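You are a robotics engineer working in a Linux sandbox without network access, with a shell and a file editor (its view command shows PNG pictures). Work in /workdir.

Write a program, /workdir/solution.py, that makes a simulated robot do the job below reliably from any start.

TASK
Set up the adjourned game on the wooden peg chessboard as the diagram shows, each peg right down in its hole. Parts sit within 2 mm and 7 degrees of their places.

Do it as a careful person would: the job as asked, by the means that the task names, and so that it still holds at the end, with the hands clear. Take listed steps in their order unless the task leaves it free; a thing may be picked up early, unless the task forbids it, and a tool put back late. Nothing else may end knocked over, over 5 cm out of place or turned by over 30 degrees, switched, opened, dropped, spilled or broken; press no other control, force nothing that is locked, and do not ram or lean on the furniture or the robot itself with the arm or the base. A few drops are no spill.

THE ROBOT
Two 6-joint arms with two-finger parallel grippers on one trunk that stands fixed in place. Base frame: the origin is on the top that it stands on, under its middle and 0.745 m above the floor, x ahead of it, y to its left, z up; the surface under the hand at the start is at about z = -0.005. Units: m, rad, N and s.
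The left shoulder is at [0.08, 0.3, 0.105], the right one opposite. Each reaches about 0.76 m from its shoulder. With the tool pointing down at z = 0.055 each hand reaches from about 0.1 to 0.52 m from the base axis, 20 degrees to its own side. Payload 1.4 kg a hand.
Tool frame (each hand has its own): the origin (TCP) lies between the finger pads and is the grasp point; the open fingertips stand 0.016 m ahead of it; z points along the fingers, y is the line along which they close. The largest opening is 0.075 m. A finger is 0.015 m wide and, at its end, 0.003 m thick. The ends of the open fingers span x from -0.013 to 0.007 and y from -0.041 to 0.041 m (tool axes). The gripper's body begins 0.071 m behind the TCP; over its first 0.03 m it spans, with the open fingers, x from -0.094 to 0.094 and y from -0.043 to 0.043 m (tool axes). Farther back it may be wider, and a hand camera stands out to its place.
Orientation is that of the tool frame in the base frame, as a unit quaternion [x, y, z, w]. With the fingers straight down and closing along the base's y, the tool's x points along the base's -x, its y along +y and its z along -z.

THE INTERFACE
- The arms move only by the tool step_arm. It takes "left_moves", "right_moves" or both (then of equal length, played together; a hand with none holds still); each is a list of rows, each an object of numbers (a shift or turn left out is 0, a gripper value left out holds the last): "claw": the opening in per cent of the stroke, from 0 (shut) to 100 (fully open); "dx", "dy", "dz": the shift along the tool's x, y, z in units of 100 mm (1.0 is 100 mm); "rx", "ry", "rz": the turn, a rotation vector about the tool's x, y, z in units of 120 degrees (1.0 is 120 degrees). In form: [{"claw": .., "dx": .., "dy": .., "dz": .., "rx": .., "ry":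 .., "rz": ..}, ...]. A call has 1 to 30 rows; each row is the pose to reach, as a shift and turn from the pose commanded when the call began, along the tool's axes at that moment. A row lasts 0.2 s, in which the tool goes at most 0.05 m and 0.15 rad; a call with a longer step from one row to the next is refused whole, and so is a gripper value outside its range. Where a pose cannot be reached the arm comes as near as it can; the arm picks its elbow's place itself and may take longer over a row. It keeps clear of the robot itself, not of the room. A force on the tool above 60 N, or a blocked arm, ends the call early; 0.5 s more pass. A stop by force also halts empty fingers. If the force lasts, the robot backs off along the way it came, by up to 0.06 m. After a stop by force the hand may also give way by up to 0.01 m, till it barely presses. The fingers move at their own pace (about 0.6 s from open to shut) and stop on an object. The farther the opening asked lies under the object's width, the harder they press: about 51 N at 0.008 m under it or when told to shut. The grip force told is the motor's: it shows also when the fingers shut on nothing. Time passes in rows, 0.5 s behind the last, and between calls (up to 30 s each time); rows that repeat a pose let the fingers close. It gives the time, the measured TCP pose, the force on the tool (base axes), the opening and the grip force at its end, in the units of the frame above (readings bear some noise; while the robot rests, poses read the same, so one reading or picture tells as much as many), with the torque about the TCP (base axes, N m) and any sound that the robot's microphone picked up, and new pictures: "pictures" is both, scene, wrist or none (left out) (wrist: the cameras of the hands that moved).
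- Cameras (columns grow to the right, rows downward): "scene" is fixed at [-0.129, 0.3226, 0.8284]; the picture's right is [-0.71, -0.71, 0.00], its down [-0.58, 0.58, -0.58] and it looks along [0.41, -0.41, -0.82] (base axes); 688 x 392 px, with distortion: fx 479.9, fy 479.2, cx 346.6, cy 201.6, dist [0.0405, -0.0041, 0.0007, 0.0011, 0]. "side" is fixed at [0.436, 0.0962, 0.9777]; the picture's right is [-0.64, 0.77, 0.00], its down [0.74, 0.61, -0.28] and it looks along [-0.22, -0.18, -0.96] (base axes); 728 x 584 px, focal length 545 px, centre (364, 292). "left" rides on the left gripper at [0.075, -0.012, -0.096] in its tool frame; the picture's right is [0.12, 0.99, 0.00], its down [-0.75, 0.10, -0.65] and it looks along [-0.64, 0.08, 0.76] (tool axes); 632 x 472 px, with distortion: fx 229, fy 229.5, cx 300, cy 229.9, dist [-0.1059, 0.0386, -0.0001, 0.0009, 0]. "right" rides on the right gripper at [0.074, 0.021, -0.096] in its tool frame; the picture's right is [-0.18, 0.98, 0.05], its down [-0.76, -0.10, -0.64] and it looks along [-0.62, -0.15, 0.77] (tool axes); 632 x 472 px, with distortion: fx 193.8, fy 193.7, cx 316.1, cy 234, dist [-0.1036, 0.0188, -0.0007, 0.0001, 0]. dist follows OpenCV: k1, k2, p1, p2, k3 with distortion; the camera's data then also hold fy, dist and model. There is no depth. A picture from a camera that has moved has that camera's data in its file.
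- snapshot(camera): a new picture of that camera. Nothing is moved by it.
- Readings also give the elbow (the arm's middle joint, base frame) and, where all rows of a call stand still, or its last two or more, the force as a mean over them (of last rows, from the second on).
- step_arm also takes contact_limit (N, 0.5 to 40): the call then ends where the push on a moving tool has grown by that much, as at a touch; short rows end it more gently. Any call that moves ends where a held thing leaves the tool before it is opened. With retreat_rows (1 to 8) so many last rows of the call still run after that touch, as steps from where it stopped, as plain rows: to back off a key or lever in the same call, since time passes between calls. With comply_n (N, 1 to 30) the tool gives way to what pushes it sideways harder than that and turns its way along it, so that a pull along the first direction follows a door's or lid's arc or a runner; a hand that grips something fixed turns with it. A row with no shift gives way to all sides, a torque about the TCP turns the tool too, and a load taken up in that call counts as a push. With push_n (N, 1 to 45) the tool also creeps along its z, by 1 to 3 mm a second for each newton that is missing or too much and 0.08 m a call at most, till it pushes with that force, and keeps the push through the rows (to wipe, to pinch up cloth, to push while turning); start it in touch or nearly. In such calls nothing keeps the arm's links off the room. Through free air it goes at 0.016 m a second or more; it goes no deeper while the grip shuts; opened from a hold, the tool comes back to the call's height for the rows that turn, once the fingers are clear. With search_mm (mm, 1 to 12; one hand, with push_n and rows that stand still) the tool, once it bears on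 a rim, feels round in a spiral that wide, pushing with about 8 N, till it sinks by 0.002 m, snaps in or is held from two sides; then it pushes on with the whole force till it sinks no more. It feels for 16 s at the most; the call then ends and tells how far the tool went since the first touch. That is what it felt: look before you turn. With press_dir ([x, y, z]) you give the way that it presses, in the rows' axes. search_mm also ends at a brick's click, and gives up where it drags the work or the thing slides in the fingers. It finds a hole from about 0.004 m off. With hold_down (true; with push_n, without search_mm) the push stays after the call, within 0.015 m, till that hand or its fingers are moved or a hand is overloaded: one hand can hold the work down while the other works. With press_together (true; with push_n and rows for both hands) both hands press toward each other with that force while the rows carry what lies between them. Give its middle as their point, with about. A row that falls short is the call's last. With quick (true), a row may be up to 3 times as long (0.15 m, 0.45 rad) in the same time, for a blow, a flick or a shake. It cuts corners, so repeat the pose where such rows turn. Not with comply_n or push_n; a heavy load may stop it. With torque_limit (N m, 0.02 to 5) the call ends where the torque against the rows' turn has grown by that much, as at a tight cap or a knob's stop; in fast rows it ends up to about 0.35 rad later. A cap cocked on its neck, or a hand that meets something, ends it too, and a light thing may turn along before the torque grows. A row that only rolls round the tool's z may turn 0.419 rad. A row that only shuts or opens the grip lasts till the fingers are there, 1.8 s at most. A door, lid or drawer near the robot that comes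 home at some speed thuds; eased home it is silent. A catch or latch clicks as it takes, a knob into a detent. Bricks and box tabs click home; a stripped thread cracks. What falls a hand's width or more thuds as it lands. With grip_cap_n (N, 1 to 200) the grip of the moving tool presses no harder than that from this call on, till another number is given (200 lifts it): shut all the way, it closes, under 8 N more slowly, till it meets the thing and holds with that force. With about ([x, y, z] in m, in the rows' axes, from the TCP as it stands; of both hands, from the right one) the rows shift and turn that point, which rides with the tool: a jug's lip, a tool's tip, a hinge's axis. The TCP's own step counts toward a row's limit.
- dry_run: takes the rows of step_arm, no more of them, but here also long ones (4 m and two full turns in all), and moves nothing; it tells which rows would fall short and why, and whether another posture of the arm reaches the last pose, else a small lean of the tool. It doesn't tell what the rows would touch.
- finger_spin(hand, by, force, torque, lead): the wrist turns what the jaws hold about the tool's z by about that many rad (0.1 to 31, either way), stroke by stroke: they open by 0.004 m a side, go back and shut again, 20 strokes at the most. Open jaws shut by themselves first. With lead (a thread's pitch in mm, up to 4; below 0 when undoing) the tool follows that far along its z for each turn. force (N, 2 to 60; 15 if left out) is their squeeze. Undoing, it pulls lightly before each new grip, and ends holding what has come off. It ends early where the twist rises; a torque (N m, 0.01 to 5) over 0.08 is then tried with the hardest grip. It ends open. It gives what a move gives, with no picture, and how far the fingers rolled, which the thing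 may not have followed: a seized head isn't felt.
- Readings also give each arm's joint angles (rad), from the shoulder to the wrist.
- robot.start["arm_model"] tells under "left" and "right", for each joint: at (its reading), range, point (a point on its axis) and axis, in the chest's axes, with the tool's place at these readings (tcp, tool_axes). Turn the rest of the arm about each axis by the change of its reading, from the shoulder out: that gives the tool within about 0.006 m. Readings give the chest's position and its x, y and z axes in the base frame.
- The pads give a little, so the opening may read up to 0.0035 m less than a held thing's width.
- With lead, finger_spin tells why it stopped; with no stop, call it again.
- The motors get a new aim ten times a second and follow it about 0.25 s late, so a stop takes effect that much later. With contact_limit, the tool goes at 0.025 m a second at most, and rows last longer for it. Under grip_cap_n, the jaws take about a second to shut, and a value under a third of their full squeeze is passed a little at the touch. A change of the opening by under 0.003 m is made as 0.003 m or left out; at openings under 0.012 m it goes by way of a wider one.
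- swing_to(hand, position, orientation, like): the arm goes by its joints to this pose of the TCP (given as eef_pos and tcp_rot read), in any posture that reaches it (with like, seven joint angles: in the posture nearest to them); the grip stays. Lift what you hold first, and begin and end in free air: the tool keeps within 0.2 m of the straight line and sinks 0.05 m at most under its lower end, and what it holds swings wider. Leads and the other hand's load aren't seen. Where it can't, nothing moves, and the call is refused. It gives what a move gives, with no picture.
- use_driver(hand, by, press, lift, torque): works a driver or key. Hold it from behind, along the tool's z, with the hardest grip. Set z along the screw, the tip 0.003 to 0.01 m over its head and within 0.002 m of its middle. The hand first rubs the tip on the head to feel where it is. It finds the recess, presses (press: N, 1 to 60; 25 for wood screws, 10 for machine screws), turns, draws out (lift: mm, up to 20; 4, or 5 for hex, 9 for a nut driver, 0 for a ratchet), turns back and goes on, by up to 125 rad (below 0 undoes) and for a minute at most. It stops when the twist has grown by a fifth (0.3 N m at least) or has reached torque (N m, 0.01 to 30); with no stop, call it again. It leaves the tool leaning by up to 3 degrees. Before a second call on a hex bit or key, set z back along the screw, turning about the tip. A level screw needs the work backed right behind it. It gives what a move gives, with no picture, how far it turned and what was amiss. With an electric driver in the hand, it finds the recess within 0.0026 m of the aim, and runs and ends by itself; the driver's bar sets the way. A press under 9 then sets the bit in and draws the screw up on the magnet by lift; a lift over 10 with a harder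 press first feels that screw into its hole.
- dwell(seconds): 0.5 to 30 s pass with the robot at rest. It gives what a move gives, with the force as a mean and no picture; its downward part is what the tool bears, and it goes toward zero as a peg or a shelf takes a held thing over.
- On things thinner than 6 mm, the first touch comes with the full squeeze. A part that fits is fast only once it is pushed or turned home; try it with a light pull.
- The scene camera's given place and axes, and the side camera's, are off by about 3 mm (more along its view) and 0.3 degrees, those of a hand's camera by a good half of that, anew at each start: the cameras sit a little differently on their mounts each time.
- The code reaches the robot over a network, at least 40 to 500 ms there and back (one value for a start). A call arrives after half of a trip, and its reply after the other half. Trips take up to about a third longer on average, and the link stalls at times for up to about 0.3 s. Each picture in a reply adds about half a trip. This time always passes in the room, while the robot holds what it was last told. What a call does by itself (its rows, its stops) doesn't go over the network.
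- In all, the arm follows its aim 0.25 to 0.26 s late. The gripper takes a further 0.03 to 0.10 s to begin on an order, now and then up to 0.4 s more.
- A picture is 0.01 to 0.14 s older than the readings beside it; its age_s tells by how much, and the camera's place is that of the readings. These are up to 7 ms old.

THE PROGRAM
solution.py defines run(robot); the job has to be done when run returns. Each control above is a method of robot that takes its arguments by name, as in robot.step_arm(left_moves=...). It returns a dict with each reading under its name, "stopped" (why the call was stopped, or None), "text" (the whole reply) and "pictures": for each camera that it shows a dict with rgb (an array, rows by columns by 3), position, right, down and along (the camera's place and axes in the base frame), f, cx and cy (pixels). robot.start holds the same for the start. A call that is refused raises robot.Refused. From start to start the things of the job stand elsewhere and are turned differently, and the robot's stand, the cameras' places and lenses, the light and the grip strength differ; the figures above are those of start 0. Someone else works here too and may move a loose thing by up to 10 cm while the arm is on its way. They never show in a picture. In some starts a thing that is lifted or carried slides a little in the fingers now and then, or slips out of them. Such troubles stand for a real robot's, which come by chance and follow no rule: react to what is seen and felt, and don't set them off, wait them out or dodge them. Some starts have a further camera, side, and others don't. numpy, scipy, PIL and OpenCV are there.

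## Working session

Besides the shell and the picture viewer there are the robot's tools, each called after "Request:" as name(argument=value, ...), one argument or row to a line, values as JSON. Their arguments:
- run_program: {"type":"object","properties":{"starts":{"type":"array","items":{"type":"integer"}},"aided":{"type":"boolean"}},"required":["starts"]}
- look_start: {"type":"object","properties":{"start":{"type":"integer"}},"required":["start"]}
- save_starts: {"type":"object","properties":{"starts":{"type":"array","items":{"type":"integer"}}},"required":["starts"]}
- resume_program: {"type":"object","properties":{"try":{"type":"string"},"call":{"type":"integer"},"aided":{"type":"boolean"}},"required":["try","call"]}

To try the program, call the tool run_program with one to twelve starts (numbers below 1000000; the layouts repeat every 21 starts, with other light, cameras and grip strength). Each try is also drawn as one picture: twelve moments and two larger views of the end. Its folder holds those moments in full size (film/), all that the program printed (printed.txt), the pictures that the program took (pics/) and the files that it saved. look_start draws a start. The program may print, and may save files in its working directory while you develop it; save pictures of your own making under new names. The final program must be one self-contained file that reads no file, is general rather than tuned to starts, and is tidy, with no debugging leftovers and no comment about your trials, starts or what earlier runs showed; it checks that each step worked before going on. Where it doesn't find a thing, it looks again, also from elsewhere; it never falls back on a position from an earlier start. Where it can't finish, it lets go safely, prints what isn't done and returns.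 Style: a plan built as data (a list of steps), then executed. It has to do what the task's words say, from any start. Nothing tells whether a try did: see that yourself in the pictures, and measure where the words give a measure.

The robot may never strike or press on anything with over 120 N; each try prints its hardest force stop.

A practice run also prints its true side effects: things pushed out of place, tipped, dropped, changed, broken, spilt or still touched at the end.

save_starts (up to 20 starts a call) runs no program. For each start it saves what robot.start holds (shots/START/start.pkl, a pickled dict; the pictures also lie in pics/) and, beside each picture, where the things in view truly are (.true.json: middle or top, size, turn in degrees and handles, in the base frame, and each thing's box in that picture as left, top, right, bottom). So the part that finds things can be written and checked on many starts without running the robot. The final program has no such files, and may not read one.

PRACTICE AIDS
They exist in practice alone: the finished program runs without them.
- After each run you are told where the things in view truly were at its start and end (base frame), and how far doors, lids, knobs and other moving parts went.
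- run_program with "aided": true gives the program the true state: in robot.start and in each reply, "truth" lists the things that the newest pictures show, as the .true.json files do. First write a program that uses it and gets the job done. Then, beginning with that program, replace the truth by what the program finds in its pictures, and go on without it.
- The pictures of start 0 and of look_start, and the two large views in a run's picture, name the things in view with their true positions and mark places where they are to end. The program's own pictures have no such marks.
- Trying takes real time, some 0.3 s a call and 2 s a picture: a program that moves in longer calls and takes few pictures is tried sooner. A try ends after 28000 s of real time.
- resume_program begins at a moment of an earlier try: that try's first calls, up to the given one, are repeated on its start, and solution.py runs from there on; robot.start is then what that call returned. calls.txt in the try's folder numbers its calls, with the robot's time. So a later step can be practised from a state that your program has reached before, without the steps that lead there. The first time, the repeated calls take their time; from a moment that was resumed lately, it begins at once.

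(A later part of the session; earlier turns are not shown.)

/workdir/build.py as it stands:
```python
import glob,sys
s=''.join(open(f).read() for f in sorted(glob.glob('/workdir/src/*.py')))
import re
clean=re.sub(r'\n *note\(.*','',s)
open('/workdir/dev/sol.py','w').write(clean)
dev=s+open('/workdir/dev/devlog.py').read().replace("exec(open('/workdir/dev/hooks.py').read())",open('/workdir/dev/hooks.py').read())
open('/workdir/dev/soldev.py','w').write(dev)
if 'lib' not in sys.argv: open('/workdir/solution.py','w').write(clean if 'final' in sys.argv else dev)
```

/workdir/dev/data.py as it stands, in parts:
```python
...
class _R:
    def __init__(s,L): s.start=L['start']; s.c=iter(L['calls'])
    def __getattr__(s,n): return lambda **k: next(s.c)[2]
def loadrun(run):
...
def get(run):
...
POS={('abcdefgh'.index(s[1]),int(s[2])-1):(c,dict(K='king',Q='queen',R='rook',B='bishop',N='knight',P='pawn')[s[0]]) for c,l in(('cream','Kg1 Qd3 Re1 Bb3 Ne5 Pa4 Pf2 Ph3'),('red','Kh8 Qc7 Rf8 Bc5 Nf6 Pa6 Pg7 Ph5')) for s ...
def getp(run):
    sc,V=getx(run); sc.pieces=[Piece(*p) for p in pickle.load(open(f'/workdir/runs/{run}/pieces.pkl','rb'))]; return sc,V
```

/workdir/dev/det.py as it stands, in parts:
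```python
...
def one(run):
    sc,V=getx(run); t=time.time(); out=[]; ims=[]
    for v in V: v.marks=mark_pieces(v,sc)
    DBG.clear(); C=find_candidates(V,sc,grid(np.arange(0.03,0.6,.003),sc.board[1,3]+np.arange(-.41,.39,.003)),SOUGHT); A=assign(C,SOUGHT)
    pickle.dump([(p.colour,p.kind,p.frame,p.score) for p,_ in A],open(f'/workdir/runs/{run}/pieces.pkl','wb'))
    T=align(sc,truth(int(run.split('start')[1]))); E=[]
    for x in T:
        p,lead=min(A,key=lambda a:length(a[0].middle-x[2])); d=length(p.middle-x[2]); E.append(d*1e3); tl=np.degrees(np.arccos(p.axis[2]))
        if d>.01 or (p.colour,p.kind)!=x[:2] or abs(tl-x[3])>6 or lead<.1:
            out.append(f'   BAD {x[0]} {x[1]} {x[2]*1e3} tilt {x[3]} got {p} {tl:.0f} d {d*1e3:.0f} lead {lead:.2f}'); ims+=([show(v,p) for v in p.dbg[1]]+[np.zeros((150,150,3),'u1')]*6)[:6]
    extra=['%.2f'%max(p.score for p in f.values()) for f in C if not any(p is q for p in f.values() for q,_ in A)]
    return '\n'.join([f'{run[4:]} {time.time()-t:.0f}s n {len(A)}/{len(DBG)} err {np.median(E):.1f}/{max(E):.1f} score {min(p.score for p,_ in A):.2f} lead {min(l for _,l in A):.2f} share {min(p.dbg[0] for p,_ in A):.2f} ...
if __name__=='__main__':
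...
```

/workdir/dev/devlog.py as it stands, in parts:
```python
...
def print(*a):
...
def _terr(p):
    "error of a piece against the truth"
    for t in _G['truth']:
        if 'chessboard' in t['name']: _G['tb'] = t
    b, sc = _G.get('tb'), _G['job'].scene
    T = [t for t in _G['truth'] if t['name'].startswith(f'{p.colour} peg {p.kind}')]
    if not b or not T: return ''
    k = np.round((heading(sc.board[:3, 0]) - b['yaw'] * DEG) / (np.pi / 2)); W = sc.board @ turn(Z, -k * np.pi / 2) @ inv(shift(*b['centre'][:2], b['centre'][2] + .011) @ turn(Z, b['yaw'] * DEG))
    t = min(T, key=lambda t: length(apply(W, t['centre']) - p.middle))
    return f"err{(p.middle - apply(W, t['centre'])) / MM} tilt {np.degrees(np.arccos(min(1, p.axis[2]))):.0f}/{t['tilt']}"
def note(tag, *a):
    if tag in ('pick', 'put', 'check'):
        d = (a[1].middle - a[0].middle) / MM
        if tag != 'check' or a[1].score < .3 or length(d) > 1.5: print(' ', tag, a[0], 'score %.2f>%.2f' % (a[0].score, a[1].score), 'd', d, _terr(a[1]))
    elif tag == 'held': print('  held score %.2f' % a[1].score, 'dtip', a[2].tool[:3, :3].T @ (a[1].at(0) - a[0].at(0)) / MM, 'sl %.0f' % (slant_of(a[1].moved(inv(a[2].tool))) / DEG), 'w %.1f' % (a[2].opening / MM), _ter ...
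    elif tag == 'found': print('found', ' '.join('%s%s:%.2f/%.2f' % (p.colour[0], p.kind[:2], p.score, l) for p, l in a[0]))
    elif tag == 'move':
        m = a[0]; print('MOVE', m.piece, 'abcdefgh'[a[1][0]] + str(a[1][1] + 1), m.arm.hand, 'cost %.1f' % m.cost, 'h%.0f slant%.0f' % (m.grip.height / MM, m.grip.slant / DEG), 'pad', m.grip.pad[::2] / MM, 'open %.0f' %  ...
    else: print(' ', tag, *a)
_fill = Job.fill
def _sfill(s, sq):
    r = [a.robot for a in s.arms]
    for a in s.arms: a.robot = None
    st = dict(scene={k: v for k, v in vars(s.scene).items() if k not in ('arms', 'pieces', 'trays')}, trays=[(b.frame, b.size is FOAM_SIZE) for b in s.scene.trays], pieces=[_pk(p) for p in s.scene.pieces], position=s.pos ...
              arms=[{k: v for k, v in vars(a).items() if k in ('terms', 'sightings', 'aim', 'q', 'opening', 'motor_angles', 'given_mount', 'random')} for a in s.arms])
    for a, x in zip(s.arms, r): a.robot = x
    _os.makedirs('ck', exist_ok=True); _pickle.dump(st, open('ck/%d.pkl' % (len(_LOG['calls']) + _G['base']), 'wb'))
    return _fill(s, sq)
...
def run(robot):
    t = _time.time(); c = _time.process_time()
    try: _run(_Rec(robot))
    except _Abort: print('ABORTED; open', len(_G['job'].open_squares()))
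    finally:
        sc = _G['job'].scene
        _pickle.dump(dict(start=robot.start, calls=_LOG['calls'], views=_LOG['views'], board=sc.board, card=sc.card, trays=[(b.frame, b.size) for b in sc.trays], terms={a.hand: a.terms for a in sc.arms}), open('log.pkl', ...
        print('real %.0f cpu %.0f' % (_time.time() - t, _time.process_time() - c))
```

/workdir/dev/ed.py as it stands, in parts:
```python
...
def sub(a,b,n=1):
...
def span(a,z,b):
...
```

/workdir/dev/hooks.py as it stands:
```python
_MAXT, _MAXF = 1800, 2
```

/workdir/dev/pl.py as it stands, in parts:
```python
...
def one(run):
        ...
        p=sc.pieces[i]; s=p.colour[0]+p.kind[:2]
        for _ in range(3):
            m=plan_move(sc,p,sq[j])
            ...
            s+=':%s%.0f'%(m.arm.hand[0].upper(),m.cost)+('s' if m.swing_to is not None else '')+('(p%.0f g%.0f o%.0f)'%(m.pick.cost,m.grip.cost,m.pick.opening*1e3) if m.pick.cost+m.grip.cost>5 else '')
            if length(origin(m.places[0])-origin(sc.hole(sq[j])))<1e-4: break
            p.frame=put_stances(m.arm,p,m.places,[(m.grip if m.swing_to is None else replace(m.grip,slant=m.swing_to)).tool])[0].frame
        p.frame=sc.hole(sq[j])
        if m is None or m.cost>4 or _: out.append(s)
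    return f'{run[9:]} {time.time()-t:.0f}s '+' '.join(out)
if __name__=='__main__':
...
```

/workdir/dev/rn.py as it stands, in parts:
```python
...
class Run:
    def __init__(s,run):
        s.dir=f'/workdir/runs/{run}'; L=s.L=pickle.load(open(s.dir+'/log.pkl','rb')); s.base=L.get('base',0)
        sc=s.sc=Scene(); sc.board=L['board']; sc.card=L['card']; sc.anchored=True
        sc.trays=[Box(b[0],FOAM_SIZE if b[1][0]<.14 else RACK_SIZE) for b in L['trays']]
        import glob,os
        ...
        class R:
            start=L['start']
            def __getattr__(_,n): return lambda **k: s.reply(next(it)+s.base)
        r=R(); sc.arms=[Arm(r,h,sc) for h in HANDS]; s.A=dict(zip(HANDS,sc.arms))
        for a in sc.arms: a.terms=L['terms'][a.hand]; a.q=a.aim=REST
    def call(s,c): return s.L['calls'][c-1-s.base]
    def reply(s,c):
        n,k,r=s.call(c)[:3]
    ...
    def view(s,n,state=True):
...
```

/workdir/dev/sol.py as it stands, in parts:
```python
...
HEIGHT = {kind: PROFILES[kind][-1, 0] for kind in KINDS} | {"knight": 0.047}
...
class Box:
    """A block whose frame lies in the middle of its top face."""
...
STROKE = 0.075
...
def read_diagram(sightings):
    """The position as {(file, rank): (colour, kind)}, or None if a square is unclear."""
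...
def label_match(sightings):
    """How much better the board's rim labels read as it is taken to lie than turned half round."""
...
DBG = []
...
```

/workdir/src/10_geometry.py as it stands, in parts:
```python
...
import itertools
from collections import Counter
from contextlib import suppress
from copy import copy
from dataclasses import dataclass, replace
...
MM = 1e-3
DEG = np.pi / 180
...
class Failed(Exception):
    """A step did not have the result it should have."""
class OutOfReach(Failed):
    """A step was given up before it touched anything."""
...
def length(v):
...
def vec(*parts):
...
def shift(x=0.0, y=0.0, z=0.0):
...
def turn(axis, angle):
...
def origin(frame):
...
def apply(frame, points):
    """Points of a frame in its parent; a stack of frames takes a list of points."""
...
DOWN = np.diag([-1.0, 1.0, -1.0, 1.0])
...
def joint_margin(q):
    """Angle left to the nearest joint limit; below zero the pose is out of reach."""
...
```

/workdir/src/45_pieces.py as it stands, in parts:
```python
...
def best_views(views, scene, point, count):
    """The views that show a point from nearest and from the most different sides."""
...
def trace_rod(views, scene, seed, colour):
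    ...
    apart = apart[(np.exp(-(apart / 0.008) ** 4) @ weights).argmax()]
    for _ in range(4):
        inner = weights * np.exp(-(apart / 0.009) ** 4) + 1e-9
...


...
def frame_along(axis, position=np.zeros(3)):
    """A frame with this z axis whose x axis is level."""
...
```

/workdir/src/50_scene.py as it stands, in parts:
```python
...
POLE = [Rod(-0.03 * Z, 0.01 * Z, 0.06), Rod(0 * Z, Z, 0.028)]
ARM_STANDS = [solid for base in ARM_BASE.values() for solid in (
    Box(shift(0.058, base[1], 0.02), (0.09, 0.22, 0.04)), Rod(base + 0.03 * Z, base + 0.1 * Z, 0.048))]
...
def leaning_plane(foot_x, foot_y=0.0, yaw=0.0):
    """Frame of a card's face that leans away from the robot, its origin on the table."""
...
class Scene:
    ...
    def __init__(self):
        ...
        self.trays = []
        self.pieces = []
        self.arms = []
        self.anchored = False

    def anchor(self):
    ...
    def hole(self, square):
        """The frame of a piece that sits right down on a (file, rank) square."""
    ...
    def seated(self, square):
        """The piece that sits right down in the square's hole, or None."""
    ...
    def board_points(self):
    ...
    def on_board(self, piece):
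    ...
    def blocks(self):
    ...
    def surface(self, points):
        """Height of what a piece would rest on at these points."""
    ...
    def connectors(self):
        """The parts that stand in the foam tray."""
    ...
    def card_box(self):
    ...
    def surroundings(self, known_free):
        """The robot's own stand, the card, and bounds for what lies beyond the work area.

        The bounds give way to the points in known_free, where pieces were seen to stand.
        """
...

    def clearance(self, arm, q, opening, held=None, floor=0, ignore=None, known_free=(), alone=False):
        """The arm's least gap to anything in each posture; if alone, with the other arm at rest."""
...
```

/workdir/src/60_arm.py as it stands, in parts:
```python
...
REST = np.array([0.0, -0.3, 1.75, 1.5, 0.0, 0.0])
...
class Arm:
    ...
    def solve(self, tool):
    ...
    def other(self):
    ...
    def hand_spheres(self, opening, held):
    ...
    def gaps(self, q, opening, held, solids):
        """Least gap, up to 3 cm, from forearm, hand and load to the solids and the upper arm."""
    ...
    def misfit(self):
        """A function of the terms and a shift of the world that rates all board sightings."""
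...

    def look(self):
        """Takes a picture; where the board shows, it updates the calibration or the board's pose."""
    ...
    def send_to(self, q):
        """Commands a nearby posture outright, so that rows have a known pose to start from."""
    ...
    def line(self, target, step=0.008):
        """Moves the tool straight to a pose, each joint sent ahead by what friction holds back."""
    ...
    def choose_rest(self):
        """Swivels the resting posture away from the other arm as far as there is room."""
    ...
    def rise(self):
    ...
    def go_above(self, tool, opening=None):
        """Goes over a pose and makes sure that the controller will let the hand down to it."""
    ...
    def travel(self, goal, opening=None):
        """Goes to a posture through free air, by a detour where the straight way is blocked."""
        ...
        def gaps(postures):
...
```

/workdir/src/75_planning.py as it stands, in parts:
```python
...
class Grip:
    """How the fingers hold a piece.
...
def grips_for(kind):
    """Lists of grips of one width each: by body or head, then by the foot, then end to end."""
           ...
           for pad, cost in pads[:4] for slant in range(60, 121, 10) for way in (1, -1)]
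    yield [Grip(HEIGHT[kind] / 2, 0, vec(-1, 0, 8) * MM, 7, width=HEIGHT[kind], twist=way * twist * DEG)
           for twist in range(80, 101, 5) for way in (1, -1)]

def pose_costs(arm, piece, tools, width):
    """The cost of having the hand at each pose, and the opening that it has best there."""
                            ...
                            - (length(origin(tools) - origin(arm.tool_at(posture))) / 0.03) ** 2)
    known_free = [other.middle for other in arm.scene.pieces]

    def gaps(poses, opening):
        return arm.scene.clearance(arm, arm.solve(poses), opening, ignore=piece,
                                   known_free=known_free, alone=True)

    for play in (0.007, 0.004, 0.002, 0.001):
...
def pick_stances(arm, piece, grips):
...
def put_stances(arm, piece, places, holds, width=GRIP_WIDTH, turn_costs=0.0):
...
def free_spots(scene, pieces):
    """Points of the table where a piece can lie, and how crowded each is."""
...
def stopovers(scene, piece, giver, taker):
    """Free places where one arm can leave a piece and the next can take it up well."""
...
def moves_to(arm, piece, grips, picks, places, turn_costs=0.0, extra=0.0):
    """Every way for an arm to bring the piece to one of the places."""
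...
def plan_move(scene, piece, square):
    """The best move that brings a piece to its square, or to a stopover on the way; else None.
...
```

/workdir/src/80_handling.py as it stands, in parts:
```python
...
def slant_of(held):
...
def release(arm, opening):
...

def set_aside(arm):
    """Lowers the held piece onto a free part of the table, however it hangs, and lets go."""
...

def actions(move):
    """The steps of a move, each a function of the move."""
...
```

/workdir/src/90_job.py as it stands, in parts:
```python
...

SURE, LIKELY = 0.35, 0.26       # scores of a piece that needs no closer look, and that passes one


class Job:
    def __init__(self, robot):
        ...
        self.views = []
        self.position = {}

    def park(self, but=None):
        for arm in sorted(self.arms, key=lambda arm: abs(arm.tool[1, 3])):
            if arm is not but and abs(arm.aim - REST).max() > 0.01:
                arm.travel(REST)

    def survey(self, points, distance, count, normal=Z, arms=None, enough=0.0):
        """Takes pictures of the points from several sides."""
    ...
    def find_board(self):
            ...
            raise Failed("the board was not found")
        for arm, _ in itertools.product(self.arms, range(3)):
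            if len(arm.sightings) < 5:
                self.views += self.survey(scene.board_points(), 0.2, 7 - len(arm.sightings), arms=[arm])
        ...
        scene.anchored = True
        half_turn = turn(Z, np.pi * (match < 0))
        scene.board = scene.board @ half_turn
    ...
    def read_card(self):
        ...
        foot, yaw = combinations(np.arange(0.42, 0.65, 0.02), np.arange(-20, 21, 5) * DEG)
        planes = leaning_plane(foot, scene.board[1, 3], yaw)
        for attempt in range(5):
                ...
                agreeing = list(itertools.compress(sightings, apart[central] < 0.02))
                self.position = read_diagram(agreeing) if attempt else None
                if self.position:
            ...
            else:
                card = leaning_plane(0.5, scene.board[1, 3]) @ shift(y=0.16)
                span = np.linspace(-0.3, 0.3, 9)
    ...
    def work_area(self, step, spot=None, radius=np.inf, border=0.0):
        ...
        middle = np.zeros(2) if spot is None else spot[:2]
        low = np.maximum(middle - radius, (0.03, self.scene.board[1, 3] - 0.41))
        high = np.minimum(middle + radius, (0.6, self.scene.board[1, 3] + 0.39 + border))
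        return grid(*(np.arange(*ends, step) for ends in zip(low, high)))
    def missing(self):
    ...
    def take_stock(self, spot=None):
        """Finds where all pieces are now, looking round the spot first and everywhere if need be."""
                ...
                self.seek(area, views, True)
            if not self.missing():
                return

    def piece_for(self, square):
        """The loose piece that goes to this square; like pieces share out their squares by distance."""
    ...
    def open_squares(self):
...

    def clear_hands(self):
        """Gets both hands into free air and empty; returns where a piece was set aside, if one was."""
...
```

```bash
cd /workdir/dev && python - <<'E'
from ed import *
sub('''            if arm is not but and abs(arm.aim - REST).max() > 0.01:
                arm.travel(REST)
''','''            if arm is not but and abs(arm.aim - arm.rest).max() > 0.03:
                arm.travel(arm.rest)
''')
sub('''        self.position = {}
''','''        self.position = {}      # (colour, kind) by (file, rank), as the diagram shows
        self.failures = 0
''')
span('''        for arm, _ in itertools.product(self.arms, range(3)):
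            if len(arm.sightings) < 5''','''        half_turn = turn''','''        for wanted in (5, 8, 11):
            for arm, _ in itertools.product(self.arms, range(3)):
                arm.other.choose_rest()
                if len(arm.sightings) < wanted:
                    self.views += self.survey(scene.board_points(), 0.2, wanted + 2 - len(arm.sightings), arms=[arm])
            match = label_match([(view, view.pose @ view.board_in_camera) for view in self.views
                                 if view.board_in_camera is not None])
            note("board", round(match, 2), [round(arm.scatter(), 2) for arm in self.arms])
            if wanted == 5 and max(arm.scatter() for arm in self.arms) > 99:
                print("The board was moved between two pictures; measuring it anew")
                self.views, self.arms[0].sightings, self.arms[1].sightings = [], [], []
            elif abs(match) > 0.1:
                break
        else:
            raise Failed("the board's labels could not be read")
        scene.anchored = True
''')
sub('''    def look(self):''','''    def scatter(self):
        """How badly the second worst board sighting fits the calibration."""
        errors = self.misfit()(self.terms)[:-len(self.terms)] if len(self.sightings) > 1 else np.zeros(12)
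        return np.sort(length(errors.reshape(-1, 6)))[-2]

    def look(self):''')
sub("planes = leaning_plane(foot, scene.board[1, 3], yaw)","planes = leaning_plane(foot, scene.site[1], yaw)")
sub("leaning_plane(0.5, scene.board[1, 3])","leaning_plane(0.5, scene.site[1])")
sub("(0.03, self.scene.board[1, 3] - 0.41)","(0.03, self.scene.site[1] - 0.41)")
sub("(0.6, self.scene.board[1, 3] + 0.39 + border)","(0.6, self.scene.site[1] + 0.39 + border)")
span('''    def clear_hands(self):''',None,'''    def turned_knight(self, square):
        """The knight on this square if it does not face the h file, else None."""
        piece = self.scene.seated(square)
        if piece and piece.kind == "knight" and piece.frame[:3, 0] @ self.scene.board[:3, 0] < np.cos(6 * DEG):
            return piece
        return None

    def clear_hands(self):
        """Gets both hands into free air and empty; returns where a piece was set aside, if one was."""
        spot = None
        for arm in sorted(self.arms, key=lambda arm: arm.held is not None):
            for _ in range(5):
                try:
                    arm.send_to(arm.q)
                    arm.rise()
                    if arm.held:
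                        self.park(but=arm)
                        set_aside(arm)
                        spot = origin(arm.tool)
                    break
                except Failed as reason:
                    print(f"Freeing the {arm.hand} hand: {reason}")
            if arm.held:
                set_down(arm)
                spot = origin(arm.tool)
        return spot

    def fill(self, square):
        """Brings the right piece to a square, looking again and trying anew where a move fails."""
        before = self.failures
        for _ in range(8):
            piece = self.piece_for(square) or self.turned_knight(square)
            move = piece and self.failures < min(before + 3, MOST_FAILURES) and plan_move(self.scene, piece, square)
            if not move:
                note("left", piece)
                return
            note("move", move, square)
            try:
                self.park(but=move.arm)
                for action in actions(move):
                    action(move)
            except Failed as reason:
                print(f"Trying anew: {reason}")
                if isinstance(reason, OutOfReach) and not move.arm.held:
                    continue
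                self.failures += 1
                move.arm.barred.append(move.arm.solve(move.pick.tool))
                spot = origin(move.arm.tool)
                aside = self.clear_hands()
                self.take_stock(None if self.failures == before + 2 else spot if aside is None else aside)

    def check_board(self):
        self.take_stock(origin(self.scene.board))

    def describe(self, square):
        return f"{' '.join(self.position[square])} on {'abcdefgh'[square[0]]}{square[1] + 1}"


# ---------------------------------------------------------------- the plan

@dataclass
class Step:
    name: str
    action: Callable
    vital: bool = False     # the later steps of its plan cannot do without it


def opening_plan(job):
    return [Step("raise the hands", job.park),
            Step("find the board", job.find_board, vital=True),
            Step("read the diagram", job.read_card, vital=True),
            Step("find the pieces", job.take_stock)]


def setting_plan(job):
    """A step for each open square, standing pieces and short ones first, and a look at the result."""
    def order(square):
        piece, (colour, kind) = job.piece_for(square), job.position[square]
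        return not (piece and piece.upright), HEIGHT[kind], colour

    return [Step(f"put the {job.describe(square)}", partial(job.fill, square))
            for square in sorted(job.open_squares(), key=order)] + [Step("check the board", job.check_board)]


def closing_plan(job):
    return [Step("let go", job.clear_hands), Step("take the hands away", job.park)]


def execute(plan, job):
    """Runs the steps in turn; after one that fails, the hands are freed first."""
    for step in plan:
        try:
            step.action()
        except Exception as reason:
            print(f"Could not {step.name}: {reason}")
            note("trace")
            with suppress(Exception):
                job.clear_hands()
            if step.vital:
                return


def run(robot):
    job = Job(robot)
    execute(opening_plan(job), job)
    for _ in range(ROUNDS):
        if job.open_squares():
            execute(setting_plan(job), job)
    execute(closing_plan(job), job)
    left = [job.describe(square) for square in job.open_squares()] if job.position else ["the whole position"]
    print(f"Not done: {', '.join(left)}" if left else "The position is set up")
''')
sub('''that passes one
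''','''that passes one
ROUNDS, MOST_FAILURES = 4, 24   # passes over the open squares, and failed moves in all
''')
sub("self.position = read_diagram(agreeing) if attempt else None","self.position = attempt and read_diagram(agreeing) or {}")
sub('from collections import Counter\n','from collections import Counter\nfrom collections.abc import Callable\n')
span('''def set_aside(arm):''','''def actions(move)''','''def set_down(arm):
    """Lowers the held piece onto what is under it, however it hangs, and lets go."""
    centres, radii = arm.hand_spheres(arm.opening, arm.held)
    points = apply(arm.tool, centres)
    arm.line(shift(z=(arm.scene.surface(points) + radii - points[:, 2]).max()) @ arm.tool)
    release(arm, min(arm.opening + 0.016, STROKE))


def set_aside(arm):
    """Sets the held piece down on a free part of the table."""
    askew = (slant_of(arm.held) + np.pi / 4) % (np.pi / 2) - np.pi / 4
    attitude = DOWN @ turn(Y, np.clip(askew, -25 * DEG, 20 * DEG))
    centres, radii = arm.hand_spheres(arm.opening, arm.held)
    spots, crowding = free_spots(arm.scene, arm.scene.pieces)
    tools = shift(*spots[:, :2].T, (radii - apply(attitude, centres)[:, 2]).max())[:, None] \\
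        @ turn(Z, np.arange(0, 360, 30) * DEG) @ attitude
    tools = tools.reshape(-1, 4, 4)
    costs = pose_costs(arm, None, tools, arm.opening)[0].reshape(-1, 12)
    costs += (crowding + np.minimum(costs, 12).mean(1))[:, None]    # room to take it up from any side
    if not np.isfinite(costs).any():
        raise OutOfReach(f"there is no free place for the {arm.held}")
    arm.go_above(tools[costs.argmin()])
    arm.line(shift(z=0.015) @ tools[costs.argmin()])
    set_down(arm)


''')
import re
s=open('devlog.py').read()
s=s.replace("    else: print(' ', tag, *a)\n","    elif tag == 'trace': print(_tb.format_exc()); _G['fails'] += 1\n    elif tag == 'left':\n        if a[0]: print('  LEFT', a[0], a[0].middle / MM, a[0].axis)\n    else: print(' ', tag, *a)\n")
s=s.replace("'pad', m.grip.pad[::2] / MM,","'pad', m.grip.pad[::2] / MM, 'w%.0f' % (m.grip.width / MM),")
s=s.replace("""    return f"err{""","""    yaw = ' yaw %.0f' % ((t['yaw'] - b['yaw'] - k * 90 + 180) % 360 - 180) if p.kind == 'knight' else ''\n    return yaw + f" err{""")
s=s.replace("'given_mount', 'random')","'given_mount', 'random', 'rest')")
s=s.replace("board=sc.board, card=sc.card,","board=sc.board, site=sc.site, card=sc.card,")
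s=s.replace("print('real %.0f cpu %.0f' % (_time.time() - t, _time.process_time() - c))","import resource; print('real %.0f cpu %.0f MB %.0f' % (_time.time() - t, _time.process_time() - c, resource.getrusage(0).ru_maxrss / 1e3))")
open('devlog.py','w').write(s)
s=open('rn.py').read(); s=s.replace("sc.anchored=True","sc.anchored=True; sc.site=L.get('site',origin(sc.board))").replace("a.q=a.aim=REST\n","a.q=a.aim=REST\n        for a in sc.arms: a.choose_rest(); a.q=a.aim=a.rest\n").replace("            start=L['start']\n","            start=L['start']; Refused=KeyboardInterrupt\n"); open('rn.py','w').write(s)
s=open('data.py').read()
s=s.replace("""    def __init__(s,L): s.start=L['start']; s.c=iter(L['calls'])
    def __getattr__(s,n): return lambda **k: next(s.c)[2]""","""    Refused=KeyboardInterrupt
    def __init__(s,L): s.start=L['start']; s.c=iter(L['calls'])
    def __getattr__(s,n): return lambda **k: next(s.c)[2]""")
s=s.replace("    sc.trays=[Box(b[0]","    sc.site=origin(sc.board)\n    for a in sc.arms: a.choose_rest(); a.q=a.aim=a.rest\n    sc.trays=[Box(b[0]")
open('data.py','w').write(s)
s=open('det.py').read().replace("DBG.clear(); ","").replace("for v in p.dbg[1]]","for v in best_views(V,sc,p.middle,6)]").replace("/{len(DBG)}","").replace(" share {min(p.dbg[0] for p,_ in A):.2f}",""); open('det.py','w').write(s)
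s=open('pl.py').read()
s=s.replace("""            if length(origin(m.places[0])-origin(sc.hole(sq[j])))<1e-4: break
            p.frame=put_stances(m.arm,p,m.places,[(m.grip if m.swing_to is None else replace(m.grip,slant=m.swing_to)).tool])[0].frame
""","""            if m.grip.width>.015: s+='w%.0f'%(m.grip.width/MM)
            p.frame=put_stances(m.arm,p,m.places,[(m.grip if m.swing_to is None else replace(m.grip,slant=m.swing_to)).tool],m.grip.width,m.turn_costs)[0].frame
            if sc.seated(sq[j]) and (p.kind!='knight' or p.frame[:3,0]@sc.board[:3,0]>.999): break
""").replace("range(3)","range(4)").replace("return f'{run[9:]} {time.time()-t:.0f}s '","return f'{run[9:]} {time.time()-t:.0f}s {[round(float(a.rest[0]),2) for a in sc.arms]} '")
open('pl.py','w').write(s)
E
cd .. && python build.py && cd dev && timeout 550 python pl.py
```

```text
0 40s [0.3, -0.15] cpa:L10(p7 g2 o28) rkn:R6:R1 rpa:R6s rqu:L5s cki:L17s(p12 g2 o28) rki:R5s
2 38s [0.3, -0.3] ckn:R6:R0 rbi:R6 rro:R5s cqu:L4s rqu:L6s cki:L10s(p4 g2 o28) rki:R6s
3 47s [0.3, -0.15] rpa:R8(p6 g1 o28) rkn:R7:R1 cqu:R5s rqu:R13s(p9 g1 o16) cki:L5s rki:R8s
7 56s [0.3, 0.0] rkn:R5:R2 rbi:R13:L4s rqu:R18s(p8 g6 o18) cki:R5s rki:R12:R5s
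9 57s [0.3, 0.0] ckn:L10:R0 rkn:R5:R1 rbi:R4 cbi:L10s(p5 g2 o28) cqu:L16s(p10 g2 o22) rqu:R12:L5s cki:L9s(p5 g1 o28) rki:R21s(p11 g6 o16)
10 38s [0.3, -0.3] cpa:L4 cro:L5s cqu:L6s rqu:R9s(p3 g2 o28) cki:L10s(p5 g1 o22) rki:R5s
13 49s [0.3, -0.15] rpa:R8(p8 g0 o28) rkn:R5 cqu:L4s rqu:R13:R5s cki:L8s rki:R11:R4s
14 52s [0.3, -0.75] cro:L5 rbi:R4 cqu:R13s(p8 g2 o28) rqu:R5s cki:L11:R4s rki:R32(p15 g6 o16):R4s
17 64s [0.3, 0.0] ckn:L6:R0 rkn:R20(p4 g7 o33)w19:R1 cpa:L17(p1 g6 o34)w20:R4s rpa:R8s rqu:R20(p1 g6 o34)w20:R5s cki:R4s rki:NONE
18 55s [0.3, -0.3] cpa:R5 rro:R4 ckn:R9(p7 g0 o25) cqu:L18(p0 g6 o34)w20:R4s rqu:R19s(p14 g2 o18) cki:L6s rki:R24(p6 g7 o72)w64:R4s
1 41s [0.3, -0.75] rpa:R11(p10 g0 o28) rkn:NONE cqu:R13s(p9 g1 o18) rqu:R19s(p10 g6 o22) cki:R11s(p7 g1 o28) rki:R5s
5 53s [0.3, 0.0] cqu:L12:R5s rqu:R4s cki:L18(p6 g1 o18):L5s rki:R21(p2 g7 o34)w20:R5s
6 30s [0.3, -0.75] rpa:R5 rpa:R5 rkn:R6(p4 g1 o25) cqu:R17(p5 g1 o28):R4s cki:R4s rki:R5s
8 51s [0.3, 0.0] rkn:R7:L0 cbi:L11:L4s cqu:L17(p0 g6 o34)w20:L4s rqu:R10s(p5 g2 o22) cki:L7s rki:R8s
```

```bash
cd /workdir/dev && cat > why.py <<'E'
from data import *
import sys
def why(sc,p,arm):
    print(p,p.middle/MM,np.round(p.axis*100))
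    for grips in grips_for(p.kind):
        fr=frame_along(p.axis,origin(p.frame))@turn(Z,np.arange(0,360,6)*DEG) if not(p.kind=='knight' and grips[0].width<.02) else p.frame@turn(Z,vec(0,-8,8)*DEG)
        T=(fr@np.array([g.tool for g in grips])[:,None]).reshape(-1,4,4); q=arm.solve(T)
        m=np.minimum(joint_margin(q),joint_margin(arm.solve(shift(z=.025)@T))+.02); ok=(m>.04)&(T[:,2,2]<-.7)&(abs(T[:,2,1])<.45)
        print(' width',grips[0].width,'usable',ok.sum(),'best',min(s.cost for s in pick_stances(arm,p,grips)))
        if not ok.any(): continue
        names=['pole','pole2','Lplate','Lrod','Rplate','Rrod']+['conn']*len(sc.connectors())+['far','right','left','sill','card']+['blk%d'%i for i in range(len(sc.blocks()))]+['table']+[str(o) for o in sc.pieces if o is not p]
        sol=sc.surroundings([o.middle for o in sc.pieces])+sc.blocks()+[Box(shift(),(4,4,1))]+[o for o in sc.pieces if o is not p]
        qq=arm.solve(shift(z=.006)@T[ok]); G=np.array([arm.gaps(qq,grips[0].width+.002,None,[s]) for s in sol]+[arm.gaps(qq,grips[0].width+.002,None,[])]); names.append('upper')
        for k in np.argsort(-G.min(0))[:2]: print('   ',np.round(T[ok][k,:3,2]*100),np.round(T[ok][k,:3,0]*100),[(names[i],round(float(G[i,k]/MM),1)) for i in np.argsort(G[:,k]-1e-9*np.arange(len(G)))[:3]])
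if __name__=='__main__':
  for run,n in (('014_start1','red knight'),('015_start17','red king')):
    sc,V=getp(run); why(sc,[p for p in sc.pieces if str(p)==n][0],sc.arms[1])
E
python why.py
```

```text
red knight [ 278.6 -265.1    7.1] [ 98.   3. -20.]
 width 0.011 usable 0 best inf
 width 0.019 usable 216 best inf
    [ -3.  24. -97.] [-100.    1.    3.] [('blk3', -1.8), ('table', 4.5), ('blk2', 5.3)]
    [-20.  24. -95.] [-98.  -3.  20.] [('blk3', -1.8), ('table', 4.3), ('blk2', 5.1)]
 width 0.02 usable 214 best inf
    [ -3.  20. -98.] [-100.    0.    3.] [('blk3', -1.4), ('blk2', 5.5), ('table', 7.7)]
    [ 15.  20. -97.] [-99.   4. -14.] [('blk3', -1.5), ('blk2', 5.6), ('table', 7.1)]
 width 0.047 usable 146 best inf
    [  -2.   -0. -100.] [ -4. 100.  -0.] [('blk3', 2.8), ('table', 4.4), ('blk2', 5.0)]
    [ -3.  10. -99.] [-1. 99. 10.] [('blk3', 2.7), ('blk2', 3.3), ('table', 3.9)]
red king [ 433.1 -339.8    6.6] [ 62. -78.  -7.]
 width 0.014 usable 470 best 0.19993109072563067
    [ 17. -21. -96.] [-60.  75. -27.] [('table', 7.2), ('right', 11.9), ('upper', 30.0)]
    [ 27. -34. -90.] [-56.  70. -44.] [('table', 6.7), ('right', 26.3), ('upper', 30.0)]
 width 0.02 usable 204 best 0.022864442399537145
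    [  -4.    6. -100.] [-62.  78.   7.] [('table', 8.9), ('right', 15.9), ('upper', 30.0)]
    [  6.  -8. -99.] [-62.  78. -10.] [('table', 8.6), ('right', 23.0), ('upper', 30.0)]
 width 0.064 usable 50 best inf
    [   1.   -1. -100.] [-78. -62.   0.] [('table', 4.0), ('far', 24.9), ('upper', 30.0)]
    [ -7.  -8. -99.] [-77. -62.  10.] [('table', 3.6), ('far', 15.7), ('red rook', 29.6)]
```

```bash
cd /workdir/dev && python - <<'E'
from ed import *
sub('''    yield [Grip(HEIGHT[kind] / 2, 0, vec(-1, 0, 8) * MM, 7, width=HEIGHT[kind], twist=way * twist * DEG)
           for twist in range(80, 101, 5) for way in (1, -1)]''','''    yield [Grip(HEIGHT[kind] / 2, 0, pad, cost + 7, width=HEIGHT[kind], twist=way * twist * DEG)
           for pad, cost in pads[:4] for twist in range(80, 101, 5) for way in (1, -1)]''')
E
python ../build.py; python - <<'E'
from data import *
sc,V=getp('015_start17'); sq=list(POS)
r,c=linear_sum_assignment([[length(p.middle-origin(sc.hole(s)))**2+9*(POS[s]!=(p.colour,p.kind)) for s in sq] for p in sc.pieces])
for i,j in zip(r,c):
    if str(sc.pieces[i])!='red king': sc.pieces[i].frame=sc.hole(sq[j])
    else: p=sc.pieces[i]; s=sq[j]
print(origin(sc.board)/MM,[origin(b.frame)/MM for b in sc.trays]); sp,cr=free_spots(sc,[o for o in sc.pieces if o is not p]); print(np.round(sp[:,:2]/MM).astype(int).tolist())
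g=next(grips_for('king')); a=sc.arms[1]; P=pick_stances(a,p,g)
print([(round(x.height/MM),round(x.slant/DEG),round(k.cost)) for x,k in zip(g,P) if np.isfinite(k.cost) and x.pad[2]==.01])
for b in sc.arms:
    pl=stopovers(sc,p,a,b); print(b.hand,origin(pl)/MM,pl[:,:3,2], len(moves_to(a,p,g,P,pl)), put_stances(b,p,sc.hole(s)[None],[Grip(.053,-20*DEG,.01*Z).tool])[0].cost)
E
```

```text
[323.5 -20.7  22. ] [array([ 302.5, -213.7,   14. ]), array([221.5, 359.3,  14. ]), array([295. , 171.8,  14. ])]
[[150, -341], [170, -341], [190, -341], [210, -341], [230, -341], [250, -341], [270, -341], [290, -341], [310, -341], [330, -341], [350, -341], [370, -341], [390, -341], [150, -321], [170, -321], [190, -321], [210, -321], [230, -321], [250, -321], [270, -321], [290, -321], [310, -321], [330, -321], [350, -321], [370, -321], [390, -321], [150, -301], [170, -301], [190, -301], [210, -301], [230, -301], [250, -301], [270, -301], [290, -301], [310, -301], [330, -301], [350, -301], [370, -301], [390, -301], [150, -281], [170, -281], [190, -281], [150, -261], [170, -261], [150, -241], [170, -241], [150, -221], [170, -221], [150, -201], [170, -201], [150, -181], [170, -181], [150, -161], [170, -161], [130, -141], [150, -141], [130, -121], [150, -121], [130, -101], [150, -101], [130, -81], [150, -81], [130, -61], [150, -61], [130, -41], [150, -41], [130, -21], [150, -21], [130, -1], [150, -1], [130, 19], [150, 19], [130, 39], [150, 39], [130, 59], [150, 59], [170, 59], [130, 79], [150, 79], [170, 79], [130, 99], [150, 99], [170, 99], [130, 119], [150, 119], [170, 119], [130, 139], [150, 139], [170, 139], [130, 159], [150, 159], [170, 159], [150, 179], [170, 179], [150, 199], [170, 199], [150, 219], [170, 219], [150, 239], [170, 239], [150, 259], [170, 259], [190, 259], [210, 259], [230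, 259], [250, 259], [270, 259], [290, 259], [310, 259], [330, 259], [350, 259], [370, 259], [390, 259]]
[]
left [[115.   65.2  10.6]
 [150.   89.2  10.6]
 [130.   69.2  10.6]] [[ 0.5 -0.9 -0.1]
 [ 0.  -1.  -0.1]
 [ 0.  -1.  -0.1]] 0 inf
right [[ 350.  -370.6   10.6]
 [ 370.  -350.6   10.6]
 [ 350.  -350.6   10.6]] [[ 0.   1.  -0.1]
 [ 0.   1.  -0.1]
 [ 0.   1.  -0.1]] 0 0.4421510847151098
```

```bash
cd /workdir/dev && python - <<'E'
from ed import *
span('''        The bounds give way to the points''','''    def clearance''','''        The bounds give way to the points in known_free and to those where pieces were seen.
        """
        x, y, _ = np.transpose([[0.42, -0.39, 0], [0.42, 0.45, 0], self.site + (0.11, -0.38, 0),
                                *self.seen_free, *known_free])
        solids = POLE + ARM_STANDS + self.connectors() + [
            Box(shift(0, y.min() - 0.04) @ turn(X, -np.pi / 2), (4, 4, 1)),
            Box(shift(0, y.max() + 0.04) @ turn(X, np.pi / 2), (4, 4, 1)),
            Box(shift(-0.23, self.site[1] - 0.61, 0.19), (1, 0.5, 0.13))]       # the window sill
        far = x.max() + 0.015
        if self.card is None:
            return solids + [Box(leaning_plane(far), (4, 4, 1))]
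        return solids + [self.card_box(), Box(leaning_plane(far, self.card[1, 3] + 2.1), (4, 4, 1)),
                         Box(leaning_plane(max(far, self.card[0, 3] - 0.06)), (4, 4, 1))]

''')
sub('''        self.pieces = []
        self.arms = []
''','''        self.pieces = []
        self.seen_free = []             # points where pieces were found
        self.arms = []
''')
sub('''    known_free = [other.middle for other in arm.scene.pieces]

    def gaps(poses, opening):
        return arm.scene.clearance(arm, arm.solve(poses), opening, ignore=piece,
                                   known_free=known_free, alone=True)
''','''
    def gaps(poses, opening):
        return arm.scene.clearance(arm, arm.solve(poses), opening, ignore=piece, alone=True)
''')
sub('''            if not self.missing():
                return
''','''            scene.seen_free += [piece.middle for piece in scene.pieces if not scene.on_board(piece)]
            if not self.missing():
                return
''')
s=open('data.py').read().replace("pieces.pkl','rb'))]; return","pieces.pkl','rb'))]; sc.seen_free=[p.middle for p in sc.pieces]; return"); open('data.py','w').write(s)
s=open('why.py').read().replace("['far','right','left','sill','card']","['right','left','sill','card','farL','farR']"); open('why.py','w').write(s)
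E
python ../build.py;  timeout 550 python pl.py 1 17 14 18 9 7 5 3
```

```text
3 46s [0.3, -0.15] rpa:R8(p6 g1 o28) rkn:R7:R1 cqu:R5s rqu:R13s(p9 g1 o16) cki:L5s rki:R8s
7 56s [0.3, 0.0] rkn:R5:R2 rbi:R13:L4s rqu:R18s(p8 g6 o18) cki:R5s rki:R12:R5s
9 60s [0.3, 0.0] ckn:L10:R0 rkn:R5:R1 rbi:R4 cbi:L10s(p5 g2 o28) cqu:L16s(p10 g2 o22) rqu:R12:L5s cki:L9s(p5 g1 o28) rki:R21s(p11 g6 o16)
14 52s [0.3, -0.75] cro:L5 rbi:R4 cqu:R13s(p8 g2 o28) rqu:R5s cki:L11:R4s rki:R23(p3 g8 o75)w64:R4s
17 66s [0.3, 0.0] ckn:L6:R0 rkn:R20(p4 g7 o33)w19:R1 cpa:L17(p1 g6 o34)w20:R4s rpa:R8s rqu:R20(p1 g6 o34)w20:R5s cki:R4s rki:R10s(p1 g6 o28)
18 52s [0.3, -0.3] cpa:R5 rro:R4 ckn:R9(p7 g0 o25) cqu:L5s rqu:R19s(p14 g2 o18) cki:L6s rki:R21(p1 g9 o75)w64:R4s
1 59s [0.3, -0.75] rpa:R11(p10 g0 o28) rkn:R23(p2 g9 o61)w47:R16(p0 g5 o34)w20:L4s cqu:R7s rqu:R19s(p10 g6 o22) cki:R11s(p7 g1 o28) rki:R4s
5 55s [0.3, 0.0] cqu:L12:R5s rqu:R4s cki:L18(p6 g1 o18):L5s rki:R8s
```

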